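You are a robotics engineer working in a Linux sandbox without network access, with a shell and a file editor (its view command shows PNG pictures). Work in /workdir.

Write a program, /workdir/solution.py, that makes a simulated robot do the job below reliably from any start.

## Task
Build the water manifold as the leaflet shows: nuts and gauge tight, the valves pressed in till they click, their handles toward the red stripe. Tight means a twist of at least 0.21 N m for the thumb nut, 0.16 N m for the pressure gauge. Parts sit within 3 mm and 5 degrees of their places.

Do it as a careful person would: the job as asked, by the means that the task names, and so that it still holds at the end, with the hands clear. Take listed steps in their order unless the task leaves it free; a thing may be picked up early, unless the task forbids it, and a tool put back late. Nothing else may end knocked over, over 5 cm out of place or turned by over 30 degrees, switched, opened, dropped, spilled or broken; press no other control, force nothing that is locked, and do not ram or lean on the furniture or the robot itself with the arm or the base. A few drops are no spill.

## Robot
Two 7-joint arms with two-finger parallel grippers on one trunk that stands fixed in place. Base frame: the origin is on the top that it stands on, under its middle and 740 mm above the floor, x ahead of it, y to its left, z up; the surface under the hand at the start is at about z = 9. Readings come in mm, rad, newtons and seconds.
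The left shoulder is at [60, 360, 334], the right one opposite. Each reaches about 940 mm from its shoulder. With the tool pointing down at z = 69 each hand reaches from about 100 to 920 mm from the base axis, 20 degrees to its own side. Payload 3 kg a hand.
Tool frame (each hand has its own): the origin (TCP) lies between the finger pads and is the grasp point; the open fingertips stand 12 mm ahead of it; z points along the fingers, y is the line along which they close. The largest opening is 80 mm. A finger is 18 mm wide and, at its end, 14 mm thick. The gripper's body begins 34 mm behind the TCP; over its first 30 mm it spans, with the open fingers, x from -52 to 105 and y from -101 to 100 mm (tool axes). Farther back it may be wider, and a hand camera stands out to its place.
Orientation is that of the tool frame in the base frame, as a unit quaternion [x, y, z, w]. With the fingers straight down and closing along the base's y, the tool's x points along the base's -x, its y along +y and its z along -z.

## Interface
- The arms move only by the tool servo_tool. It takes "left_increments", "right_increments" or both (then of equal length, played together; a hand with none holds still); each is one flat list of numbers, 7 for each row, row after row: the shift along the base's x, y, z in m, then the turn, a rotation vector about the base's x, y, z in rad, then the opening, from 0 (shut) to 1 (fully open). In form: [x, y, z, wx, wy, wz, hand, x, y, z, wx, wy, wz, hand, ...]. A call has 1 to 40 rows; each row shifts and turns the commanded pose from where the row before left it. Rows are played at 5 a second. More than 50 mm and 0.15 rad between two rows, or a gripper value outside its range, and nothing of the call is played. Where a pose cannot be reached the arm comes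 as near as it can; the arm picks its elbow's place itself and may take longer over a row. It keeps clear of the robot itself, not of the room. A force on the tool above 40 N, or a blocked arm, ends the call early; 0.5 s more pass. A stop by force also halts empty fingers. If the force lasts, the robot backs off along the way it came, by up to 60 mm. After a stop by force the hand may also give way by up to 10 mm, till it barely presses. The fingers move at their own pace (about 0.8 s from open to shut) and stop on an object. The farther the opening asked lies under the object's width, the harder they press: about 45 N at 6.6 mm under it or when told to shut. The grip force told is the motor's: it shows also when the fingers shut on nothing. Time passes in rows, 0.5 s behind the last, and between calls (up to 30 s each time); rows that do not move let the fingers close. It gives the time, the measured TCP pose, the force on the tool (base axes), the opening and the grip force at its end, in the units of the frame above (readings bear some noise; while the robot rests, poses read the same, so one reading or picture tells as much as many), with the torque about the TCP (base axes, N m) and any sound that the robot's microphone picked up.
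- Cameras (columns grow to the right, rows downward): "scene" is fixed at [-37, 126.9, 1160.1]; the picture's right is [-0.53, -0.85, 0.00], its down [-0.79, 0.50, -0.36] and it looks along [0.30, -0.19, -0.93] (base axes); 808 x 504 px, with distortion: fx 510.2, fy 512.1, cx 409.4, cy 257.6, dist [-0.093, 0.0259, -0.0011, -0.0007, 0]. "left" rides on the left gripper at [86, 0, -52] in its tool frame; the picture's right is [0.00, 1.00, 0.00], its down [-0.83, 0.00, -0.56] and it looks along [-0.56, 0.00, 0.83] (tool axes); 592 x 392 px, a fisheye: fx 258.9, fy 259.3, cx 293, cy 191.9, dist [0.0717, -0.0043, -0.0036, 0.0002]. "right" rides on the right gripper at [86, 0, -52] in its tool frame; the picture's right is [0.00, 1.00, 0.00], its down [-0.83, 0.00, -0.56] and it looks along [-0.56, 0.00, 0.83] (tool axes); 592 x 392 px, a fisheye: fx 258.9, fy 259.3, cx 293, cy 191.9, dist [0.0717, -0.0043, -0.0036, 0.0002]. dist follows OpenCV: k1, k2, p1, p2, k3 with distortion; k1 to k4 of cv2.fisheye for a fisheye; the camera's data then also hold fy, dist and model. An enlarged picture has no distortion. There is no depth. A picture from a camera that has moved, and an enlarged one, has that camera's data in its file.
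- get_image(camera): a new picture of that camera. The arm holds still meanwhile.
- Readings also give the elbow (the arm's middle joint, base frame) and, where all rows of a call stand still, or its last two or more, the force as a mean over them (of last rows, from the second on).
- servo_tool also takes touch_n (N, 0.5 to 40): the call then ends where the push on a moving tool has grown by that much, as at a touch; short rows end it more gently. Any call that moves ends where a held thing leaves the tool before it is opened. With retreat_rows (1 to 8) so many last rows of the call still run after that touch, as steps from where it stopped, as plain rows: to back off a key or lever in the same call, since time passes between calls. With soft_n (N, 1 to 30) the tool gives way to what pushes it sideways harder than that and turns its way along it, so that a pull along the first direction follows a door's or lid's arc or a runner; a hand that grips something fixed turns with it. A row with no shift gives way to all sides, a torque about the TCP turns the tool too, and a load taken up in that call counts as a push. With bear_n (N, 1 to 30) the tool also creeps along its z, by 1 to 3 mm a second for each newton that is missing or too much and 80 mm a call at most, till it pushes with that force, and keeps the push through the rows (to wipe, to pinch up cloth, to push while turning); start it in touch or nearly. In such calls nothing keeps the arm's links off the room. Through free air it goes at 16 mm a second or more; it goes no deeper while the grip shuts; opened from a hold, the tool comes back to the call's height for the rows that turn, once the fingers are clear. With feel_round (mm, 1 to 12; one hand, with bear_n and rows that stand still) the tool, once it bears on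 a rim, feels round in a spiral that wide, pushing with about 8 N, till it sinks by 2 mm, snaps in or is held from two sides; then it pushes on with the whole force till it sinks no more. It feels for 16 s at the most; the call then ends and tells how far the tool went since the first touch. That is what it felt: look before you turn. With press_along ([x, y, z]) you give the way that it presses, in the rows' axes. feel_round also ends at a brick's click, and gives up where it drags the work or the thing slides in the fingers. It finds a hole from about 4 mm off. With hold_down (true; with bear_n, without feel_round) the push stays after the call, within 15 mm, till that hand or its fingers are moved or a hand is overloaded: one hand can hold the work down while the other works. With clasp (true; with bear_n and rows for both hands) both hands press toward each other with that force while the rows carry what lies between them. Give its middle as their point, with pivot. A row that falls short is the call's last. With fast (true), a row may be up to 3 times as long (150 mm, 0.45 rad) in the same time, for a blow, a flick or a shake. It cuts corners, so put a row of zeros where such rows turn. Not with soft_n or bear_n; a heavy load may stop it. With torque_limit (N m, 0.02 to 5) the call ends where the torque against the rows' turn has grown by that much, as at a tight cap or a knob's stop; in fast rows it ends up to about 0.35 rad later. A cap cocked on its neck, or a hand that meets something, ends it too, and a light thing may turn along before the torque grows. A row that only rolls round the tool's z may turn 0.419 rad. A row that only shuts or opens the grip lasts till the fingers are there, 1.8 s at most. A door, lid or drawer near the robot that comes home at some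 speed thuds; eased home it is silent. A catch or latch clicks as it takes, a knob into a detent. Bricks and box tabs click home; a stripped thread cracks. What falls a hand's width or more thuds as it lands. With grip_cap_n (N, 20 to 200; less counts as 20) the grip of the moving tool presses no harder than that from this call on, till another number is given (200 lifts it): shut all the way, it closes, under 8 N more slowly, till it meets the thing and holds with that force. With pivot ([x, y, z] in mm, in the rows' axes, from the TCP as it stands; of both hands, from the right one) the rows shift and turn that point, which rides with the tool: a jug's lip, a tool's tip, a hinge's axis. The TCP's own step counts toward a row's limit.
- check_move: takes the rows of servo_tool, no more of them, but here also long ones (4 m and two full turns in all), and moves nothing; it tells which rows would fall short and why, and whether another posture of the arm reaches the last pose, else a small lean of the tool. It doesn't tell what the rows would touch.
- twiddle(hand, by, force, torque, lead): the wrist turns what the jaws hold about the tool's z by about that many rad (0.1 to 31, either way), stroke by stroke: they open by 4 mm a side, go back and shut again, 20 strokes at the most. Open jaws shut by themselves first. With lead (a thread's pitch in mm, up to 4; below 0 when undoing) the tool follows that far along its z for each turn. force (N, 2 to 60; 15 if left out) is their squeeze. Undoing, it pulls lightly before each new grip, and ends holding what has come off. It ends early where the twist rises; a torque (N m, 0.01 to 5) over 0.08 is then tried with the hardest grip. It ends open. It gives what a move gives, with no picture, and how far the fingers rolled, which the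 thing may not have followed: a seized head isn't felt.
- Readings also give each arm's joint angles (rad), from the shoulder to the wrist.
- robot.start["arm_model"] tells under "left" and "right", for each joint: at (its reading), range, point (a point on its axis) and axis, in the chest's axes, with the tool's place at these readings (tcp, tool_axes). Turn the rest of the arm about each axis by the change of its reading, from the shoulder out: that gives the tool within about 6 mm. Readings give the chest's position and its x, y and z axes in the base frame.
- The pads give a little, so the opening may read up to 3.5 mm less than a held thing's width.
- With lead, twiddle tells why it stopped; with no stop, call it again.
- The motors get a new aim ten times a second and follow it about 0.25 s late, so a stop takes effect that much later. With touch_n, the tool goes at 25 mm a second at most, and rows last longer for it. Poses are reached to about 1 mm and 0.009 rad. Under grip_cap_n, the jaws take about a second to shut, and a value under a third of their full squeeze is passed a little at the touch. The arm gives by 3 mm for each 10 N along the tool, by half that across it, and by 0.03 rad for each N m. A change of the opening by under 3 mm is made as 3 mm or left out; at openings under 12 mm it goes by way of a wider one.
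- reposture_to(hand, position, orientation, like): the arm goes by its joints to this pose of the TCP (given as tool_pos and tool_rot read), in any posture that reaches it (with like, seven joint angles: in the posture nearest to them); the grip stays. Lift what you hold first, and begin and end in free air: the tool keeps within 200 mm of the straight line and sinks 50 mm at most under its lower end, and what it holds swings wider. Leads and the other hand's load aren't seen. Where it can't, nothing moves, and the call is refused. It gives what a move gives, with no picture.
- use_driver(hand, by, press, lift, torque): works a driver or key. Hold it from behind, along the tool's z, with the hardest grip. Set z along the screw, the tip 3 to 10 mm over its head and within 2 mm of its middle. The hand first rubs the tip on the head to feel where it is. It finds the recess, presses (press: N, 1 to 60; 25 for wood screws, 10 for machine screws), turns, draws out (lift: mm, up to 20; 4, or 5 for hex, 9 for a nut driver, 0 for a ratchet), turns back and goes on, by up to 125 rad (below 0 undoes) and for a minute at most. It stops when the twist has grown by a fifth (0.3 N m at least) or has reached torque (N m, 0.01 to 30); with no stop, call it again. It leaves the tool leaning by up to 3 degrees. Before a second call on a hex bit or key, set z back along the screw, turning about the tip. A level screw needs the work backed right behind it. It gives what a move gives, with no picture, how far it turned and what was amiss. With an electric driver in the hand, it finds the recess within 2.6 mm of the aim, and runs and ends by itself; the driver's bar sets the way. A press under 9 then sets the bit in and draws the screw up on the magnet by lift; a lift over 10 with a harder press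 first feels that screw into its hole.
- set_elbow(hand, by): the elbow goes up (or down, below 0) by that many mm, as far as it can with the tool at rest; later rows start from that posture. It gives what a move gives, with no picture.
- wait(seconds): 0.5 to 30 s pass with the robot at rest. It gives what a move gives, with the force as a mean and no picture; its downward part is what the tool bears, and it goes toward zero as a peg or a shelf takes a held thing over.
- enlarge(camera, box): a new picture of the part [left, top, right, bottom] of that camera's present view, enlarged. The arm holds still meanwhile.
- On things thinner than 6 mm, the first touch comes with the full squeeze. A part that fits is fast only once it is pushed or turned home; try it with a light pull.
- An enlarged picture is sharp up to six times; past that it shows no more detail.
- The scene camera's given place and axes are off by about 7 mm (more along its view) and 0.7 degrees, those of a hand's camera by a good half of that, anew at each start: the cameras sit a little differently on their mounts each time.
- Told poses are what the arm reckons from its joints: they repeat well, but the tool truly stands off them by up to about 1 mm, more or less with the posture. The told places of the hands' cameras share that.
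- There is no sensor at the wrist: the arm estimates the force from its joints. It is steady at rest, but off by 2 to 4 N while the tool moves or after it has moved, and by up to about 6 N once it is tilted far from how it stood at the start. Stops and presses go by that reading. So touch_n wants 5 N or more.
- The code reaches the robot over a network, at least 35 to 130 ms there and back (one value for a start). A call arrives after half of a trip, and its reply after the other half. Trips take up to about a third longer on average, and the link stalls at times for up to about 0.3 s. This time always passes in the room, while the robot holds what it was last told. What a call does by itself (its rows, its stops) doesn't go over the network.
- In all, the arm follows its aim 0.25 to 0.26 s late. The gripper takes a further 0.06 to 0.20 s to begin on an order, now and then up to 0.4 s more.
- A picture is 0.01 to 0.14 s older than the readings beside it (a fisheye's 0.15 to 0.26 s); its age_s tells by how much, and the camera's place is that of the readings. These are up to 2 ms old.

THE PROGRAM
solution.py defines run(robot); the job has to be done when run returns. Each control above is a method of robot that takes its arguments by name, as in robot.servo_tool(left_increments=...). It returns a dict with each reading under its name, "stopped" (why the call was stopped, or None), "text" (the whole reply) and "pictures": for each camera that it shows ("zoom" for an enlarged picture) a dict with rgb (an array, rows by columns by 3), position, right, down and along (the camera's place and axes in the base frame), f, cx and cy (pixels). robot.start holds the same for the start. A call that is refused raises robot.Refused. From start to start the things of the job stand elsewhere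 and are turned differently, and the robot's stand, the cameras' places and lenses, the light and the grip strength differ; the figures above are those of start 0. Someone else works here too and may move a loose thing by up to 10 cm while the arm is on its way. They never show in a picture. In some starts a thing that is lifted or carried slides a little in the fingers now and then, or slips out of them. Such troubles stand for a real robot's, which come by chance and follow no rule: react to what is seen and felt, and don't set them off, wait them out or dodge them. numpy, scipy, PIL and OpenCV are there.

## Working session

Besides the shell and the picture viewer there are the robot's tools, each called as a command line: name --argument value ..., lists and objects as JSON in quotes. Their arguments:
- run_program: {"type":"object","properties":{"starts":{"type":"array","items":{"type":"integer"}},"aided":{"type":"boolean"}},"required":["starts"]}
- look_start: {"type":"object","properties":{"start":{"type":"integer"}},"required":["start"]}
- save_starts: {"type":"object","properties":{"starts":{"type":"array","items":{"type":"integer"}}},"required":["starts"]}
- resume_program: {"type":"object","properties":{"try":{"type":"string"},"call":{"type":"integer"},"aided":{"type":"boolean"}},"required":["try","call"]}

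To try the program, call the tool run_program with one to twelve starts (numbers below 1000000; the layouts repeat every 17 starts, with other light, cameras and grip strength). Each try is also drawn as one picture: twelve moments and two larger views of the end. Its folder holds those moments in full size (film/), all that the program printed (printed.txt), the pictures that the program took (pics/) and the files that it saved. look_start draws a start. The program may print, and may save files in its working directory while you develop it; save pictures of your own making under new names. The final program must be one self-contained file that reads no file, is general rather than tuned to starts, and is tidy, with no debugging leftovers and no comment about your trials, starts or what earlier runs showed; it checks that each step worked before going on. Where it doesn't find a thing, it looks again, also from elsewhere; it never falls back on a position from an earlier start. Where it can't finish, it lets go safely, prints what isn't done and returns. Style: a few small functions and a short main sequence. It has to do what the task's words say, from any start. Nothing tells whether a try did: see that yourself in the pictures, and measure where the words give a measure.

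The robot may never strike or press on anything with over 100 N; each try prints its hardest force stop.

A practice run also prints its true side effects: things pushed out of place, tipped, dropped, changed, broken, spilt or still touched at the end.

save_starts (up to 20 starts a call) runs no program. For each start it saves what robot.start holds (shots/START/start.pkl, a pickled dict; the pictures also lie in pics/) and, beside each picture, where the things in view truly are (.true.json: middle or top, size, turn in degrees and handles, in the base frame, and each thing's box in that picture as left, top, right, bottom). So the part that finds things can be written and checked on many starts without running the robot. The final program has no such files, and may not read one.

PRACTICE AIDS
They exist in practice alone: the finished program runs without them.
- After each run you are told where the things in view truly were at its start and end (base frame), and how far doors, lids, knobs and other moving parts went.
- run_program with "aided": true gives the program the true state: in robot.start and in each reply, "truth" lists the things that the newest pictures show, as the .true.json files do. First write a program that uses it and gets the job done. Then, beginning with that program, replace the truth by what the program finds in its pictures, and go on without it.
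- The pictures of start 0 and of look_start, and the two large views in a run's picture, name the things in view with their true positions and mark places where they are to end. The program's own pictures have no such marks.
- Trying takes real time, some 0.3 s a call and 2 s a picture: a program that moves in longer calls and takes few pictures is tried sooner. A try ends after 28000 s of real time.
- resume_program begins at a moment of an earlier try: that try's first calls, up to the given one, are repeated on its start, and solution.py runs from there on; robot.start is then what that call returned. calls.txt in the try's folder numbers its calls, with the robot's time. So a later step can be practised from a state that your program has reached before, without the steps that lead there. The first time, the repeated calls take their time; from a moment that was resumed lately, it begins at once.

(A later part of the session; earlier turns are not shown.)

```bash
cd /workdir && cat src/plan.py src/move.py
```

```text
# ---------------------------------------------------------------- the parts and how they can be held

SPARE, TIGHT, BACK = 12, 6, 60


def pinches(point, closing, width, cost, depths=(0, 4, 8)):
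    """Grasps across a thing from all sides: the tool's pose in the thing's frame, the width and the cost."""
    first = -Z if abs(closing[2]) < 0.5 else X
    for y, angle, depth in itertools.product((closing, -closing), np.radians(np.arange(0, 360, 15)), depths):
        z = apply(spin(y, angle), first)
        yield pose(point - depth * z, np.array([np.cross(y, z), y, z]).T), width, cost + depth ** 2 / 50


def round_pinches(point, width, cost, depths=(0, 4, 8), step=30):
    for angle in np.radians(np.arange(0, 180, step)):
        yield from pinches(point, apply(spin(Z, angle), X), width, cost, depths)


class Kind(Looks):
    """A kind of part: how it looks, lies, is held and goes in."""

    def __init__(self, name, shape, step, ups, turns, grasps, lean):
        super().__init__(shape, step)
        self.name, self.ups, self.lean = name, ups, lean
        self.hover = shift(z=40 + self.radius / 4)
        self.turns = np.array([spin(Z, 2 * np.pi * k / turns) for k in range(turns)])
        self.grasps, self.widths, self.costs = (np.array(column) for column in zip(*grasps))
        itself = [(shape, np.eye(4))]
        fits = (self.room_for(2, np.eye(4), itself) > 0) & (gaps(LENS, self.grasps, itself) > 0)
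        self.grasps, self.widths, self.costs = self.grasps[fits], self.widths[fits], self.costs[fits]

    def room_for(self, spare, T, things):
        """The room that a hand, opened by so much more than needed, has at each grasp of a part at T."""
        room = np.zeros(len(self.grasps))
        for width in set(self.widths):
            room[self.widths == width] = gaps(hand_shape(min(80, int(width) + spare), BACK), T @ self.grasps[self.widths == width], things, 12)
        return room

    def beside(self, hold, width):
        """The added cost of each grasp while the other hand has this hold."""
        room = self.room_for(SPARE, np.eye(4), [(hand_shape(width + SPARE, BACK), hold)])
        return np.where(room > 3, (12 - room) / 4, np.inf)

    @functools.cache
    def beside_grasp(self, k):
        return self.beside(self.grasps[k], int(self.widths[k]))


def bar_kind(colour):
    grasps = [grasp for y in (8, -20, 36, -50, 66) for grasp in pinches((0, y, 20), X, 29, abs(y - 8) / 12, (0, 6, 11))]
    grasps += [*pinches((0, 8, 15), Z, 30, 1, (2,)), *pinches((0, -52, 15), Z, 30, 5, (2,))]
    grasps += [grasp for y in PORTS[1:] for grasp in round_pinches((0, y, 42.5), 28, 4, (0,))]
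    return Kind(f"{colour} bar", bar_shape(colour), 8, [Z, X, -X], 1, grasps, 0.8)


def valve_kind(colour):
    grasps = [*round_pinches(Z * 4.5, 15, 0.5, step=15), *round_pinches(Z * 62, 22, 4, step=15), *pinches(Z * 33.4, Z, 67, 2),
              *pinches(Z * 44, Y, 23, 0), *pinches((6, 0, 44), X, 35, 1), *pinches((6, 0, 30), X, 35, 1)]
    grasps += [grasp for x in (-6, 6) for grasp in pinches((x, 0, 33.4), Z, 67, 3.5, (4, 8))]
    return Kind(f"{colour} valve", valve_shape(colour), 3.5, [Y, -Y, X, Z, -Z], 1, grasps, 0.28)


@functools.cache
def kinds():
    strap = [grasp for x in (0, -25, 25, -50, 50) for grasp in pinches((x, 0, 13), Y, 24, abs(x) / 40, (2, 5, 8))]
    strap += [grasp for x in (0, -42, 42) for grasp in pinches((x, 0, 13), Z, 8, 1, (2,))]
    gauge = [*round_pinches(Z * 31, 50, 0, (0, 4, 12)), *round_pinches(Z * 8, 19, 1, (0, 4)), *pinches(Z * 21, Z, 42, 3, (0,))]
    nut = [*round_pinches(Z * 13, 31, 0, (2.5, 8)), *round_pinches(Z * -2, 17, 2, (0,))]
    return {kind.name: kind for kind in [
        bar_kind("red"), bar_kind("blue"), valve_kind("red"), valve_kind("blue"),
        Kind("gauge", GAUGE, 4, [Z, -Z, X + Z], 12, gauge, 0.1), Kind("strap", STRAP, 4.5, [Z, -Z, Y], 2, strap, 0.8),
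        Kind("nut", NUT, 3, [Z, -Z, X], 12, nut, 0.1)]}


class Part:
    def __init__(self, kind, T=None):
        self.kind, self.T, self.step, self.clicked = kind, T, None, False
        self.tries = self.checks = 0

    @property
    def middle(self):
        return apply(self.T, self.kind.centre)


# ---------------------------------------------------------------- choosing grasps

HANDOVER = 4


def reach_costs(cell, arm, tools, aside, without=None):
    """Postures for tool poses shifted aside, and the cost of reaching both those and the poses themselves."""
    if not len(tools):
        return np.zeros((0, 7)), np.zeros(0)
    q_aside, cost = arm.chain.solve(aside)
    q, reached = arm.chain.follow(tools, q_aside, 16)
    wrist = hand_shape(40)[-1:]
    room = np.minimum(cell.room(arm, q, wrist, without=without), cell.room(arm, q_aside, wrist, without=without))
    room = np.min([room, *(gaps(hand_shape(40), poses, [cell.other(arm).foot]) - 27 for poses in (aside, tools))], 0)
    return q_aside, np.where(reached & (room > 5), (cost + arm.chain.strain(q)) / 2 + 10 / room.clip(5), np.inf)


def placings(cell, arm, kind, goals, holds, widths):
    """For each hold the cost of putting the part at its best goal, which goal that is, and the posture above it."""
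    tools = goals[None] @ holds[:, None]
    room = np.array([gaps(hand_shape(int(width) + TIGHT, BACK), row, cell.things(), 10) if -hold[2, 2] > math.cos(kind.lean)
                     else np.zeros(len(goals)) for row, hold, width in zip(tools, holds, widths)])
    cost, q = np.full(room.shape, np.inf), np.zeros((*room.shape, 7))
    q[room > 0.8], cost[room > 0.8] = reach_costs(cell, arm, tools[room > 0.8], kind.hover @ tools[room > 0.8])
    best = cost.argmin(1)
    return cost.min(1) + 20 * (1 + holds[:, 2, 2]), best, q[np.arange(len(holds)), best]


def prospects(cell, kind, goals):
    """For each arm what each grasp will cost till the part is at a goal, with one handover at most."""
    direct = {arm: placings(cell, arm, kind, goals, kind.grasps, kind.widths)[0] + kind.costs for arm in cell.arms}
    upright = np.flatnonzero(kind.grasps[:, 2, 2] < -0.99)
    return {arm: np.min([direct[arm]] + [kind.costs + HANDOVER + kind.beside_grasp(int(k)) + direct[cell.other(arm)][k]
                                         for k in upright if direct[cell.other(arm)][k] < np.inf], 0)
            for arm in cell.arms}


def pickings(cell, part, goals):
    """The ways to pick a part up that lead to a goal, best first: arm, grasp, opening and the posture before it."""
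    kind, options, later = part.kind, [], prospects(cell, part.kind, goals)
    wide, narrow = (kind.room_for(spare, part.T, cell.things(part)) for spare in (SPARE, TIGHT))
    ks = np.flatnonzero(narrow > 1)
    for arm in cell.arms:
        tools = part.T @ kind.grasps[ks]
        postures, costs = reach_costs(cell, arm, tools, tools @ shift(z=-BACK), part)
        costs += (3 - wide[ks]).clip(0, 5) + 3 * (1 + tools[:, 2, 2]) + cell.rng.random(len(ks)) * 3 * (part.tries - 1)
        for i in np.argsort(costs + np.minimum(later[arm][ks], 12))[:min(30, np.isfinite(costs).sum())]:
            k = int(ks[i])
            twice = kind.costs[k] + HANDOVER + np.min(kind.beside_grasp(k) + later[cell.other(arm)])
            opening = kind.widths[k] + (SPARE if wide[k] > min(2, narrow[k] - 0.5) else TIGHT)
            options.append((costs[i] + min(later[arm][k], twice), arm, k, opening, postures[i]))
    return [option[1:] for option in sorted(options, key=lambda option: option[0]) if option[0] < 60]


def draggings(cell, part):
    """The ways to slide a part to where more grasps reach it, best first: arm, shift and the posture over the part."""
    kind, things, options = part.kind, cell.things(part), []
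    top = apply(part.T, kind.heart) * [1, 1, 0] + Z * apply(part.T, kind.corners)[:, 2].max()
    tools = np.array([pose(top) @ spin(Z, yaw) @ pose(turn=lean) @ DOWN @ shift(z=-12) for yaw in np.radians(np.arange(0, 360, 30))
                      for lean in np.array([0 * X, X, -X, Y, -Y]) * 0.3])
    starts = [(arm, *reach_costs(cell, arm, tools, shift(z=BACK) @ tools, part)) for arm in cell.arms]
    for angle, length in itertools.product(np.radians(np.arange(0, 360, 20)), (40, 90, 180)):
        way = apply(spin(Z, angle), length * X)
        path = shifts(np.linspace(0, way, 10))
        room = gaps(kind.shape, path @ part.T, things[1:])
        if room.min() > min(room[0] - 0.5, 4) and part.middle[0] + way[0] > 110 and abs(part.middle[1] + way[1] - cell.plate.T[1, 3]) < 700:
            gain = np.sqrt((kind.room_for(SPARE, path[-1] @ part.T, things) > 2).mean()) * 60 - length / 40
            clear = gaps(hand_shape(0, BACK), path[:, None] @ tools, things, 10).reshape(10, -1).min(0)
            for arm, postures, costs in starts:
                costs = np.where(clear > 3, costs + reach_costs(cell, arm, tools, path[-1] @ tools, part)[1] - clear / 3, np.inf)
                options.append((costs.min() + 30 * (1 + tools[costs.argmin(), 2, 2]) - gain, arm, way, postures[costs.argmin()]))
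    return [option[1:] for option in sorted(options, key=lambda option: option[0]) if option[0] < 60]


def meeting(cell, giver, grasp):
    """Where the giver should hold its part for the other hand to take a grasp: the cost and both postures."""
    taker = cell.other(giver)
    poses = np.tile(np.eye(4), (3000, 1, 1))
    poses[:, :3, :3] = Rotation.random(3000, random_state=0).as_matrix()
    poses[:, :3, 3] = cell.rng.uniform((280, -170, 130), (470, 170, 270), (3000, 3)) - poses[:, :3, :3] @ giver.load.kind.centre
    ease = sum(((poses @ hold)[:, :3, 2] * unit(poses[:, :3, 3] - arm.chain.point[0] - 200 * Z)).sum(1)
               for arm, hold in ((giver, giver.hold), (taker, grasp)))
    poses = poses[np.argsort(-ease)[:120]]
    q_giver, cost = giver.chain.solve(poses @ giver.hold)
    q_taker, more = reach_costs(cell, taker, poses @ grasp, poses @ grasp @ shift(z=-BACK))
    room = np.minimum(cell.room(giver, q_giver), gaps(hand_shape(80, BACK), poses @ grasp, cell.things()))
    links = norm(giver.chain.links(q_giver)[:, :9, None] - taker.chain.links(q_taker)[:, None, :9], axis=3).min((1, 2))
    cost = np.where((room > BERTH) & (links > ARMS_APART + 50), cost + more + poses[:, 2, 3] / 100, np.inf)
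    k = cost.argmin()
    return cost[k], q_giver[k], q_taker[k]


# ---------------------------------------------------------------- free moves

DOWN = spin(Y, np.pi)


class Cell:
    """The arms and what is known of the room."""

    def __init__(self, robot):
        readings = dict(robot.start)
        self.arms = [Arm(robot, readings, name) for name in ("left", "right")]
        self.fixtures = [(TABLE, np.eye(4)), (POLE, np.eye(4))]
        self.unseen = [([box(None, (100, 900), (-900, 1100), (0, 130)), box(None, (560, 900), (-900, 1100), (0, 255))],
                        np.eye(4)), (WALLS, shift(280, min(290, self.arms[1].T[1, 3] + 670)))]
        self.parts = []
        self.plate = None
        self.rng = np.random.default_rng(0)

    def other(self, arm):
        return self.arms[arm is self.arms[0]]

    def things(self, without=None):
        """All that stands still."""
        held = [arm.load for arm in self.arms]
        return (self.fixtures + [arm.foot for arm in self.arms]
                + [(p.kind.shape, p.T) for p in self.parts if p.T is not None and p not in [without, *held]])

    def look(self, arm, points=None):
        """A picture from a hand that knows where the robot itself is in it."""
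        view = arm.picture(points)
        view.arm, view.tool, other = arm, view.told @ inv(arm.camera), self.other(arm)
        view.robot = ([(hand_shape(round(arm.gap))[:3], view.tool), (hand_shape(round(other.gap)), other.T)]
                      + arm.body(arm.q)[1:8] + other.body(other.q)[1:])
        return view

    def room(self, arm, q, shape=None, without=None):
        """How much room the hand, its load and the links have in each posture, wherever the other arm is."""
        other, shape, things = self.other(arm), shape or arm.shape(SWAY), self.things(without) + self.unseen
        tools, links = arm.chain.tools(q), arm.chain.links(q)
        own = [(BALL, pose(arm.chain.point[1]))] + [(BALL, shifts(links[:, k])) for k in (2, 3, 4, 5)]
        return np.min([gaps(shape, tools, things + own, 100),
                       gaps(shape, tools, [other.foot, (BALL, pose(other.chain.point[1]))], 100) - 12,
                       norm(links[:, :9] - other.chain.point[1], axis=2).min(1) - ARMS_APART,
                       links_room(links[:, 2:], [thing for thing in things if thing is not arm.foot])], 0)

    def between(self, arm, q, theirs):
        """The room between an arm in each posture and the other arm in the posture theirs."""
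        hand, *balls = self.other(arm).body(theirs)
        shape, tools, links = arm.shape(), arm.chain.tools(q), arm.chain.links(q)
        return np.min([gaps(shape, tools, [hand], 100), gaps(shape, tools, balls, 100) - 12, links_room(links, [hand]) - 12,
                       *(norm(links[:, :9] - T[:3, 3], axis=2).min(1) - ARMS_APART for _, T in balls[:9])], 0)

    def room_now(self, arm, q):
        return np.minimum(self.room(arm, q), self.between(arm, q, self.other(arm).q))


def links_room(links, things):
    return np.min([solid.height(apply(inv(T), links)).max(2).min(1) for solids, T in things for solid in solids], 0) - LINK_RADIUS


def grow_way(cell, arm, ends, free):
    """Postures in short free steps from one end to the other: two trees grow toward each other till they meet."""
    trees, stride = [[[end]] for end in ends], np.array([.05, .05, .05, .05, .1, .1, .12])
    for turn in range(80):
        mine, theirs = trees[turn % 2], trees[1 - turn % 2]
        tips, others = np.array([way[-1] for way in mine]), np.array([way[-1] for way in theirs])
        closest = np.argsort(norm((others[:, None] - tips) / stride, axis=2).min(1))[:3]
        aims = ends[0] + cell.rng.random((24, 1)) * (ends[1] - ends[0]) + cell.rng.normal(size=(24, 7)) * (0.4 + turn / 60)
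        aims = np.vstack([others[closest], others[-4:], aims.clip(arm.chain.low, arm.chain.high)])
        nearest = norm((aims[:, None] - tips) / stride, axis=2).argmin(1)
        shares = np.arange(1, 13)[:, None] / np.abs((aims - tips[nearest]) / stride).max(1).clip(1)
        lines = tips[nearest] + shares.clip(0, 1)[..., None] * (aims - tips[nearest])
        for k, count in enumerate(free(lines.reshape(-1, 7)).reshape(12, -1).cumprod(0).sum(0)):
            if count and k < len(closest) and shares[count - 1, k] >= 1:
                return (mine[nearest[k]] + theirs[closest[k]][::-1])[::1 - 2 * (turn % 2)]
            if count:
                mine.append(mine[nearest[k]] + [lines[count - 1, k]])
    raise Trouble(f"the {arm.name} arm has no free way")


def swing_to(cell, arm, goal):
    """Bring an arm to a posture by straight moves of its joints that touch nothing."""
    def free(q):
        away = np.abs(q[:, None] - ends)[..., :4].max(2)
        return ((cell.room_now(arm, q) > (rooms - 3 + 50 * away).min(1).clip(None, BERTH))
                & (arm.chain.tools(q)[:, 2, 3] > lowest - 20) & ~(arm.chain.barred(q) & (away[:, 0] > 0.25)))

    def straight(a, b):
        q = np.linspace(a, b, int(np.abs(b - a).max() / 0.04) + 3)
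        places = arm.chain.tools(q)[:, :3, 3]
        return (places[:, 2].min() > places[[0, -1], 2].min() - 35
                and norm(places - np.linspace(*places[[0, -1]], len(q)), axis=1).max() < (50 if arm.load else 170)
                and free(q).all())

    ends = np.array([arm.q, goal])
    rooms, lowest = cell.room_now(arm, ends), arm.chain.tools(ends)[:, 2, 3].min()
    if rooms[1] < 1 or arm.chain.barred(goal):
        raise Trouble(f"the {arm.name} arm has no room there")
    way = list(ends) if straight(*ends) else grow_way(cell, arm, ends, free)
    while len(way) > 1:
        way = way[next((k for k in range(len(way) - 1, 1, -1) if straight(way[0], way[k])), 1):]
        arm.swing(way[0])


def first_that_works(action, options):
    """Carry out the action with the first of the options with which it works; that option."""
    for option in options:
        with contextlib.suppress(Trouble):
            action(*option)
            return option
    raise Trouble("no way was found")


def park(cell, arm, theirs):
    """Fold an arm up, out of the way of the postures that the other is going to pass."""
    q = np.array([[a, lean, 0, bend, 0, np.pi - lean - bend, roll] for a in np.radians(np.arange(-90, 91, 10))
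                  for lean, bend in ((-0.5, 2.4), (-0.9, 2.4), (-0.8, 2.0)) for roll in (-1.5, 0)])
    q = q[cell.room_now(arm, q) > 10]
    rooms = np.array([cell.between(arm, q, posture) for posture in theirs])
    cost = np.abs(q - arm.q).sum(1) + 100 / rooms.clip(10).min(0) + 300 / rooms[-1].clip(1)
    first_that_works(swing_to, [(cell, arm, posture) for posture in q[np.argsort(cost)[:4]]])


def travel(cell, arm, q):
    """Bring an arm to a posture through free air; the other arm makes way."""
    other, swept = cell.other(arm), np.linspace(arm.q, q, 6)[1:]
    if (cell.between(arm, swept, other.q) < [35, 35, 35, 35, 70]).any():
        with contextlib.suppress(Trouble):
            park(cell, other, swept)
    swing_to(cell, arm, q)


def viewpoints(cell, arm, target, distance, leans):
    """Tool poses and postures that look at a point, the direction of each look, and its cost."""
    sight = apply(arm.camera, [0, -0.12 * distance, distance])
    tools = np.array([pose(target) @ spin(Z, yaw) @ spin(Y, 0.48 - lean) @ DOWN @ pose(-sight)
                      for lean in leans for yaw in np.radians(np.arange(0, 360, 30) + cell.rng.uniform(0, 30))])
    q, strain = arm.chain.solve(tools)
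    ways = unit((tools @ arm.camera)[:, :3, 3] - target)
    hidden = first_hit(cell.things(), target + 50 * ways, ways)[0] < distance
    cost = strain + 0.3 * np.abs(q - arm.q).max(1) + 10 * hidden + np.where(cell.room(arm, q) < BERTH, np.inf, 0)
    return tools, q, ways, cost


def go_look(cell, arms, target, distance, leans, extra=lambda tools, ways: 0):
    """Bring the best placed of the arms to where its camera looks at a point; that arm."""
    options = []
    for arm, farther in itertools.product(arms, (0, 130)):
        tools, q, ways, cost = viewpoints(cell, arm, np.array(target, float), distance + farther, leans)
        options += zip(cost + extra(tools, ways) + farther / 20, itertools.repeat(arm), q)
    options.sort(key=lambda option: option[0])
    _, arm, _ = first_that_works(travel, [(cell, arm, q) for cost, arm, q in options[:8] if cost < 40])
    arm.rest()
    return arm
```

```bash
cd /workdir && cat src/arm.py src/kin.py src/find.py
```

```text
# ---------------------------------------------------------------- the arms

LINK_RADIUS, ARMS_APART, BERTH, SWAY = 68, 200, 25, 0.25
BALL = [Solid(None, LINK_RADIUS * 1.12 * unit(np.array(list(itertools.product((-1, 0, 1), repeat=3)))))]


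class Trouble(Exception):
    """A step did not work."""


class Arm:
    """One arm with its gripper and its camera."""

    def __init__(self, robot, readings, name):
        self.robot, self.readings, self.name = robot, readings, name
        chest = pose(readings["chest position"], np.array(readings["chest axes"]).T)
        self.chain = Chain(readings["arm_model"][name], chest)
        self.foot = (FOOT, shift(*self.chain.point[0, :2]))
        self.lens = View(readings["pictures"][name])
        self.camera = inv(self.T) @ self.lens.told
        self.mount = np.eye(4)
        self.opening = self.gap
        self.load, self.hold, self.width, self.sure = None, None, 0, False

    def read(self, what):
        return np.array(self.readings[f"{self.name}_{what}"], float)

    @property
    def T(self):
        return pose(self.read("tool_pos"), Rotation.from_quat(self.read("tool_rot")).as_matrix())

    @property
    def q(self):
        return self.read("joint angles")

    @property
    def gap(self):
        return float(self.read("finger_gap"))

    def shape(self, sway=0.0):
        """The hand and what it holds, which may tip by so much between the fingers, in the tool frame."""
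        load = [Solid(None, np.vstack([apply(spin(Y, tip) @ inv(self.hold), self.load.kind.corners) for tip in (-sway, 0, sway)]))
                ] if self.load else []
        return hand_shape(round(self.gap)) + load

    def body(self, q):
        """The whole arm in a posture, as things."""
        return [(self.shape(), self.chain.tools(q[None])[0])] + [(BALL, pose(p)) for p in self.chain.links(q[None])[0]]

    def call(self, control, **arguments):
        try:
            reply = getattr(self.robot, control)(**arguments)
        except self.robot.Refused as refusal:
            raise Trouble(f"{control} was refused: {refusal}") from None
        self.readings.update(reply)
        if self.load and (sounds := re.findall("heard: (snap|click|pop)", reply["text"])):
            self.load.clicked = sounds[-1] != "pop"
        return reply

    def play(self, step, turn, count, **guards):
        row = [*np.divide(step, 1000), *turn, min(self.opening / 80, 1)]
        return self.call("servo_tool", **{f"{self.name}_increments": [float(v) for v in row] * count}, **guards)

    def rest(self, seconds=0.5):
        return self.call("wait", seconds=seconds)

    def grip(self, opening):
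        self.opening = opening
        return self.play((0, 0, 0), (0, 0, 0), 3)

    def slide(self, goal, pace=5.0, **guards):
        """Move the tool straight to a pose, pace mm a row; the reply tells of a stop."""
        step, turn = (goal - self.T)[:3, 3], rotvec(goal @ inv(self.T))
        count = int(min(40, max(norm(step) / pace, norm(turn) * 100 / pace) + 1))
        return self.play(step / count, turn / count, count, **guards)

    def swing(self, q):
        """Move by the joints to the posture q; with a load, in halves where the whole way is refused."""
        goal = self.chain.tools(q[None])[0]
        try:
            reply = self.call("reposture_to", hand=self.name, position=goal[:3, 3].tolist(), like=q.tolist(),
                              orientation=Rotation.from_matrix(goal[:3, :3]).as_quat().tolist())
        except Trouble:
            if self.load and np.abs(q - self.q).max() > 0.3:
                self.swing((self.q + q) / 2)
                return self.swing(q)
            self.chain.refused = [q, *self.chain.refused[:9]]
            raise
        if reply["stopped"] or apart(self.T, goal)[0] > 8:
            raise Trouble(f"the {self.name} arm stopped on its way: {reply['stopped']}")

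    def picture(self, points=None):
        """A picture from the hand, enlarged on the points if some are given."""
        if points is None:
            return View(self.call("get_image", camera=self.name)["pictures"][self.name], self.mount)
        pixels = self.lens.project(points, self.T @ self.camera @ self.mount)
        size = np.array(self.lens.rgb.shape[1::-1])
        middle = np.clip((pixels.min(0) + pixels.max(0)) / 2, 30, size - 30)
        half = np.clip(np.ptp(pixels, axis=0) / 2 + 12, 45, 170)
        frame = np.concatenate([np.maximum(middle - half, 0), np.minimum(middle + half, size)])
        return View(self.call("enlarge", camera=self.name, box=[int(v) for v in frame])["pictures"]["zoom"], self.mount)


# ---------------------------------------------------------------- kinematics


class Chain:
    """The joints of one arm."""

    def __init__(self, model, chest):
        self.at, self.axis = np.array(model["at"]), unit(np.array(model["axis"]) @ chest[:3, :3].T)
        self.point = apply(chest, model["point"])
        self.low, self.high = (np.array(model["range"]) + (0.03, -0.03)).T
        self.tool = chest @ pose(model["tcp"], Rotation.from_matrix(np.array(model["tool_axes"]).T).as_matrix())
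        self.rest = np.array([0, 0, 0, 2.1, 0, 1.0, (self.low[6] + self.high[6]) / 2])
        self.refused = []

    def forward(self, q):
        """Tool poses, joint places and joint axes for rows of joint angles."""
        T = np.tile(np.eye(4), (len(q), 1, 1))
        points, axes = [], []
        for axis, point, angle in zip(self.axis, self.point, (q - self.at).T):
            points.append(T[:, :3, :3] @ point + T[:, :3, 3])
            axes.append(T[:, :3, :3] @ axis)
            step = np.tile(np.eye(4), (len(q), 1, 1))
            step[:, :3, :3] = Rotation.from_rotvec(angle[:, None] * axis).as_matrix()
            step[:, :3, 3] = point - step[:, :3, :3] @ point
            T = T @ step
        return T @ self.tool, np.stack(points, 1), np.stack(axes, 1)

    def follow(self, goals, q, rounds=40):
        """Joint angles near q that reach the goals, and whether they do."""
        q = np.clip(q, self.low, self.high)
        for k in range(rounds + 1):
            T, points, axes = self.forward(q)
            turn = Rotation.from_matrix(goals[:, :3, :3] @ T[:, :3, :3].swapaxes(1, 2)).as_rotvec()
            error = np.hstack([(goals - T)[:, :3, 3] / 400, turn])
            if k == rounds:
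                return q, np.abs(error).max(1) < 0.003
            J = np.concatenate([np.cross(axes, T[:, None, :3, 3] - points) / 400, axes], 2).swapaxes(1, 2)
            room = np.clip(np.stack([q - self.low, self.high - q]) + 0.08, 0, 0.6)
            ease = (k < rounds - 8) * np.clip(
                (self.rest - q) * [.02, 0, .15, 0, .05, 0, .02] + 0.03 * (1 / room[0] - 1 / room[1]), -0.3, 0.3)
            wanted = error[..., None] - J @ ease[..., None]
            move = ease + (J.swapaxes(1, 2) @ np.linalg.solve(J @ J.swapaxes(1, 2) + 1e-3 * np.eye(6), wanted))[..., 0]
            q = np.clip(q + move / np.maximum(1, np.abs(move).max(1, keepdims=True) / 0.4), self.low, self.high)

    def strain(self, q):
        """How awkward a posture is: far from rest, near a limit, or with the elbow or the wrist nearly straight."""
        room = np.minimum(q - self.low, self.high - q)
        return ((q - self.rest) ** 2 @ [.1, .1, .3, .1, .15, .1, .05] + (np.maximum(0.3 - room, 0) ** 2).sum(-1) * 25
                + np.maximum(1.0 - q[..., 3], 0) ** 2 * 20 + np.maximum(0.3 - q[..., 5], 0) * 8)

    def barred(self, q):
        """Whether the arm cannot swing to a posture: it folds the wrist onto the shoulder, or it was refused."""
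        return np.any([q[..., 3] + 0.2 * np.abs(np.sin(q[..., 2])) > 3.0,
                       *(np.abs(q - refused)[..., :4].max(-1) < 0.1 for refused in self.refused)], 0)

    def postures(self, goals):
        """For each goal the postures that reach it, at many rolls of the last joint (nan: none)."""
        (tool,), (points,), (axes,) = self.forward(np.zeros((1, 7)))
        signs, roll = axes.sum(1).round(), np.linspace(self.low[6], self.high[6], 48)
        unroll = np.array([tool[:3, :3] @ apply(spin(-axes[6], angle), np.eye(3)).T for angle in roll])
        R = goals[:, None, :3, :3] @ unroll
        wrist = goals[:, None, :3, 3] + R @ (points[5] - points[6]) + (goals[:, None, :3, :3] @ ((points[6] - tool[:3, 3]) @ tool[:3, :3]))
        x, y, z = np.einsum("nkij,nki->jnk", R, points[1] - wrist)
        upper, lower = (points[[1, 5]] - points[3]) @ [1, 0, 1j]
        with np.errstate(invalid="ignore"):
            elbow = np.angle(lower / upper) % (2 * np.pi) - np.arccos(
                (abs(upper) ** 2 + abs(lower) ** 2 - x * x - y * y - z * z) / abs(2 * upper * lower))
            back = upper * np.exp(1j * elbow) - lower
            across = np.sqrt(back.real ** 2 - y * y) * np.array([1, -1])[:, None, None]
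        twist, tip = np.angle(back.real * (across - 1j * y)), np.angle((x + 1j * z) * (across - 1j * back.imag) / 1j) + np.pi / 2
        forearm = np.nan_to_num(np.stack(np.broadcast_arrays(elbow, twist, tip), -1))
        R = R @ Rotation.from_euler("YZY", forearm.reshape(-1, 3)).inv().as_matrix().reshape(*twist.shape, 3, 3)
        q = [np.stack(np.broadcast_arrays(np.arctan2(s * R[..., 1, 2], s * R[..., 0, 2]), s * np.arccos(R[..., 2, 2].clip(-1, 1)),
                                          np.arctan2(s * R[..., 2, 1], -s * R[..., 2, 0]), elbow, twist, tip, roll * signs[6]), -1)
             for s in (1, -1)]
        return np.concatenate(np.concatenate(q), 1) * signs

    def solve(self, goals):
        """The easiest posture for each goal and its strain (inf: out of reach)."""
        goals = np.array(goals).reshape(-1, 4, 4)
        q = self.postures(goals)
        strain = np.where(((q >= self.low) & (q <= self.high)).all(2) & ~self.barred(q), self.strain(q), np.inf)
        q, strain = np.nan_to_num(q[np.arange(len(q)), strain.argmin(1)]), strain.min(1)
        eased, reached = self.follow(goals, q, 16)
        better = reached & ~self.barred(eased) & (self.strain(eased) < strain)
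        return np.where(better[:, None], eased, q), np.where(better, self.strain(eased), strain)

    def links(self, q):
        """Centres of balls that enclose the arm: two at the shoulder, three to the elbow, four to the wrist, one past it."""
        T, points, axes = self.forward(q)
        shoulder, elbow, wrist = points[:, 1], points[:, 3], points[:, 5]
        return np.stack([shoulder + k * axes[:, 1] for k in (-60, 60)] + [shoulder + (elbow - shoulder) * k for k in (.3, .65, 1)]
                        + [elbow + (wrist - elbow) * k for k in (.25, .5, .75, 1)] + [T[:, :3, 3] - 205 * T[:, :3, 2]], 1)

    def tools(self, q):
        return self.forward(q)[0]


# ---------------------------------------------------------------- finding things


def mask_known(views, things):
    """Let the pictures speak only of what the things do not explain."""
    for view in views:
        view.maps = colour_maps(view) * ~covered(view, things + view.robot)


def rest_poses(kind, places):
    """The ways a part can lie with its main piece over each of the places."""
    poses = []
    for up in kind.ups:
        tilt = pose(turn=Rotation.align_vectors([Z], [up])[0].as_matrix())
        middle, lowest = apply(tilt, kind.heart), apply(tilt, kind.corners)[:, 2].min()
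        poses += [spin(Z, k * np.pi / 12) @ shift(-middle[0], -middle[1], -lowest) @ tilt for k in range(24)]
    return (np.array([pose(place) for place in places])[:, None] @ poses).reshape(-1, 4, 4)


def best_poses(looks, views, poses, slack):
    """The three best matches that differ, from the given beginnings."""
    return looks.distinct(views, looks.climb(views, looks.distinct(views, poses, 14), slack), 3)


def grid(middle, reach, step):
    xs, ys = (np.arange(-r, r + 1, step) for r in reach)
    return np.stack(np.broadcast_arrays(xs[:, None], ys, 0), -1) + np.multiply(middle, (1, 1, 0))


def find_fixture(looks, views, middle, reach):
    """The pose of something large that stands about square to the robot."""
    poses = np.array([pose(place, Z * angle) for place in grid(middle, reach, 20).reshape(-1, 3)
                      for angle in np.radians(np.arange(-30, 31, 10))])
    T = best_poses(looks, views, poses, LEVEL)[0]
    return T if looks.share(views, T) > 0.2 else None


def likely_places(colour, views, middle, reach):
    """Places about which the pictures show most of a colour; pale things may have brass on them."""
    points, layers = grid(middle, reach, 4), [COLOURS.index(c) for c in (colour, "brass" if colour == "pale" else colour)]
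    votes = np.zeros(points.shape[:2])
    for height in (14, 32, 60):
        total, weight = np.zeros((2, *points.shape[:2]))
        for view in views:
            pixels = view.project(points + Z * height)
            value = view.sample(view.maps[..., layers].max(2), pixels) * view.inside(pixels)
            nearness = (300 / norm(points - view.T[:3, 3], axis=2)) ** 4
            total, weight = total + value * nearness, weight + (value != 0) * nearness
        shown = ndimage.gaussian_filter(np.maximum(total / (weight + 0.03), 0), 3.3)
        votes = np.maximum(votes, shown - 0.7 * ndimage.gaussian_filter(shown, 10) - height / 1000)
    peaks = (votes == ndimage.maximum_filter(votes, 7)) & (votes > 0.08)
    return points[peaks][np.argsort(-votes[peaks])]


def search(kind, views, others, places, *known):
    """The pose of the part of a kind that matches best about one of the places, or None."""
    def judged(T, slack):
        near = sorted(views, key=lambda view: -kind.match([view], T[None])[0][0])[:3]
        T, quality = kind.fit(near, T, others, slack, (5, 3, 2))
        unlikely = 0.2 * (slack is FREE) + max(0, abs(gaps(kind.shape, T, others)[0]) - 3) / 25
        return kind.share(views, T) + quality - unlikely, T

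    floors = [(solids[:1], T) for solids, T in others if solids is TABLE or solids is BLOCK or solids is PLATE]
    places = places * [1, 1, 0] + 300 * Z
    places[:, 2] -= first_hit(floors, places, np.tile(-Z, (len(places), 1)))[0]
    poses = best_poses(kind, views, np.array([*rest_poses(kind, places), *known]), LEVEL)
    found = [judged(T, LEVEL) for T in poses]
    if max(score for score, _ in found) < 1.3:
        turns = [pose(turn=R) @ pose(-kind.heart) for R in Rotation.random(500, random_state=2).as_matrix()]
        middles = np.array([pose(apply(poses[0], kind.heart) * [1, 1, 0] + Z * height) for height in (20, 35, 50, 75)])
        found += [judged(T, FREE) for T in best_poses(kind, views, (middles[:, None] @ turns).reshape(-1, 4, 4), FREE)]
    score, T = max(found, key=lambda pair: pair[0])
    note("search", kind.name, apply(T, kind.centre), T[2, :3], "score %.2f" % score, err(None, kind, T))
    return T if score > 0.68 else None


def find_plate(cell):
    looks = Looks(PLATE, 14)
    for arm, place in zip([*cell.arms, cell.arms[0]], [(340, 40, 0), (340, -200, 0), (340, 300, 0)]):
        view = cell.look(go_look(cell, [arm], place, 420, (0.1,)))
        mask_known([view], cell.fixtures)
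        if (T := find_fixture(looks, [view], (330, 30, 0), (140, 440))) is not None:
            cell.plate = Part(Looks(PLATE, 6), looks.fit([view], T, [], LEVEL, (10, 6, 4))[0])
            cell.fixtures += [(PLATE, cell.plate.T), (WALLS, cell.plate.T)]
            cell.unseen.pop()
            return
    raise Trouble("the mounting plate is not to be seen")


def calibrate(cell, arm):
    """Learn from pictures of the plate how the hand's camera sits on its mount, and where the plate is."""
    plate, views = cell.plate, []
    for y, distance, lean in ((0, 330, 0.0), (-70, 240, 0.45), (70, 250, 0.5), (-30, 260, 0.25)):
        def unlike_before(tools, ways):
            return 8 * (1 - ways[:, 2]) + sum(2 * np.maximum(0, tools[:, :3, 0] @ view.tool[:3, 0])
                                              + 2 * ways @ unit(view.T[:3, 3] - plate.T[:3, 3]) for view in views)

        with contextlib.suppress(Trouble):
            go_look(cell, [arm], apply(plate.T, (0, y, 30)), distance, (lean, lean + 0.3, lean + 0.55), unlike_before)
            views.append(cell.look(arm, apply(plate.T, list(itertools.product((-92, 92), (-150, 150), (18, 60))))))
    if len(views) < 2:
        raise Trouble(f"the {arm.name} camera cannot be brought to the plate")

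    def state(x):
        return pose(x[:3] / 3, x[3:6] / 1500), plate.kind.moved(plate.T, LEVEL @ x[6:])

    def misfits(x):
        mount, T = state(x)
        return np.concatenate([misfit(view, found, T, view.told @ mount) for view, found in zip(views, edges)])

    x = np.zeros(12)
    for reach in (20, 14, 10, 7, 7, 4, 4, 2, 1.2):
        edges = [find_edges(view, PLATE, state(x)[1], view.robot, reach, 3) for view in views]
        x = robust_fit(misfits, x, np.concatenate([found[3] for found in edges]), reach)
        for view in views:
            view.T = view.told @ state(x)[0]
    note("calib", arm.name, len(views), x[:3] / 3, np.degrees(x[3:6] / 1500), state(x)[1][:3, 3], np.median(np.abs(misfits(x))))
    if np.median(np.abs(misfits(x))) > 0.7:
        raise Trouble(f"the pictures of the {arm.name} camera do not fit the plate")
    arm.mount, plate.T[:] = state(x)


def overview(cell, offset=(0, 0)):
    """Pictures of the whole bench."""
    views = []
    for x, y in ((-110, -450), (170, -450), (170, -150), (-110, -150), (-110, 150), (170, 150), (170, 450), (-110, 450)):
        with contextlib.suppress(Trouble):
            place = apply(cell.plate.T, (x + offset[0], y + offset[1], 0))
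            views.append(cell.look(go_look(cell, cell.arms, place, 380, (0.0, 0.3, 0.55), lambda _, ways: 18 * (1 - ways[:, 2]))))
    return views


def find_parts(cell, views, middle, reach):
    """Seek the parts whose place is not known."""
    mask_known(views, cell.things())
    for part in cell.parts:
        if part.T is None and len(places := likely_places(part.kind.colour, views, middle, reach)[:24]):
            part.T = search(part.kind, views, cell.things(), places)
            for view in views if part.T is not None else []:
                view.maps *= ~covered(view, [(part.kind.shape, part.T)])


def survey(cell):
    """Find the plate, what stands about it, and the parts."""
    persist(cell, find_plate)
    for arm in cell.arms:
        persist(cell, calibrate, arm)
    views = overview(cell)
    mask_known(views, cell.things())
    for shape, step, place, reach in ((BLOCK, 14, (60, -340, 0), (80, 80)), (LEAFLET, 24, (260, 0, 0), (100, 160))):
        looks = Looks(shape, step)
        if (T := find_fixture(looks, views, apply(cell.plate.T, place), reach)) is None:
            raise Trouble("the parts' block or the leaflet is not to be seen")
        cell.fixtures.append((shape, looks.fit(views, T, cell.things(), LEVEL, (10, 5, 3))[0]))
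        note("fixture", (inv(cell.plate.T) @ cell.fixtures[-1][1])[:3, 3], np.degrees(rotvec(cell.fixtures[-1][1])))
    cell.unseen.clear()
    cell.parts = [Part(kinds()[name]) for name, count in COUNTS.items() for _ in range(count)]
    find_parts(cell, views, apply(cell.plate.T, (40, 0, 0)), (340, 720))


COUNTS = {"red bar": 1, "blue bar": 1, "red valve": 3, "blue valve": 3, "strap": 2, "gauge": 1, "nut": 2}
```

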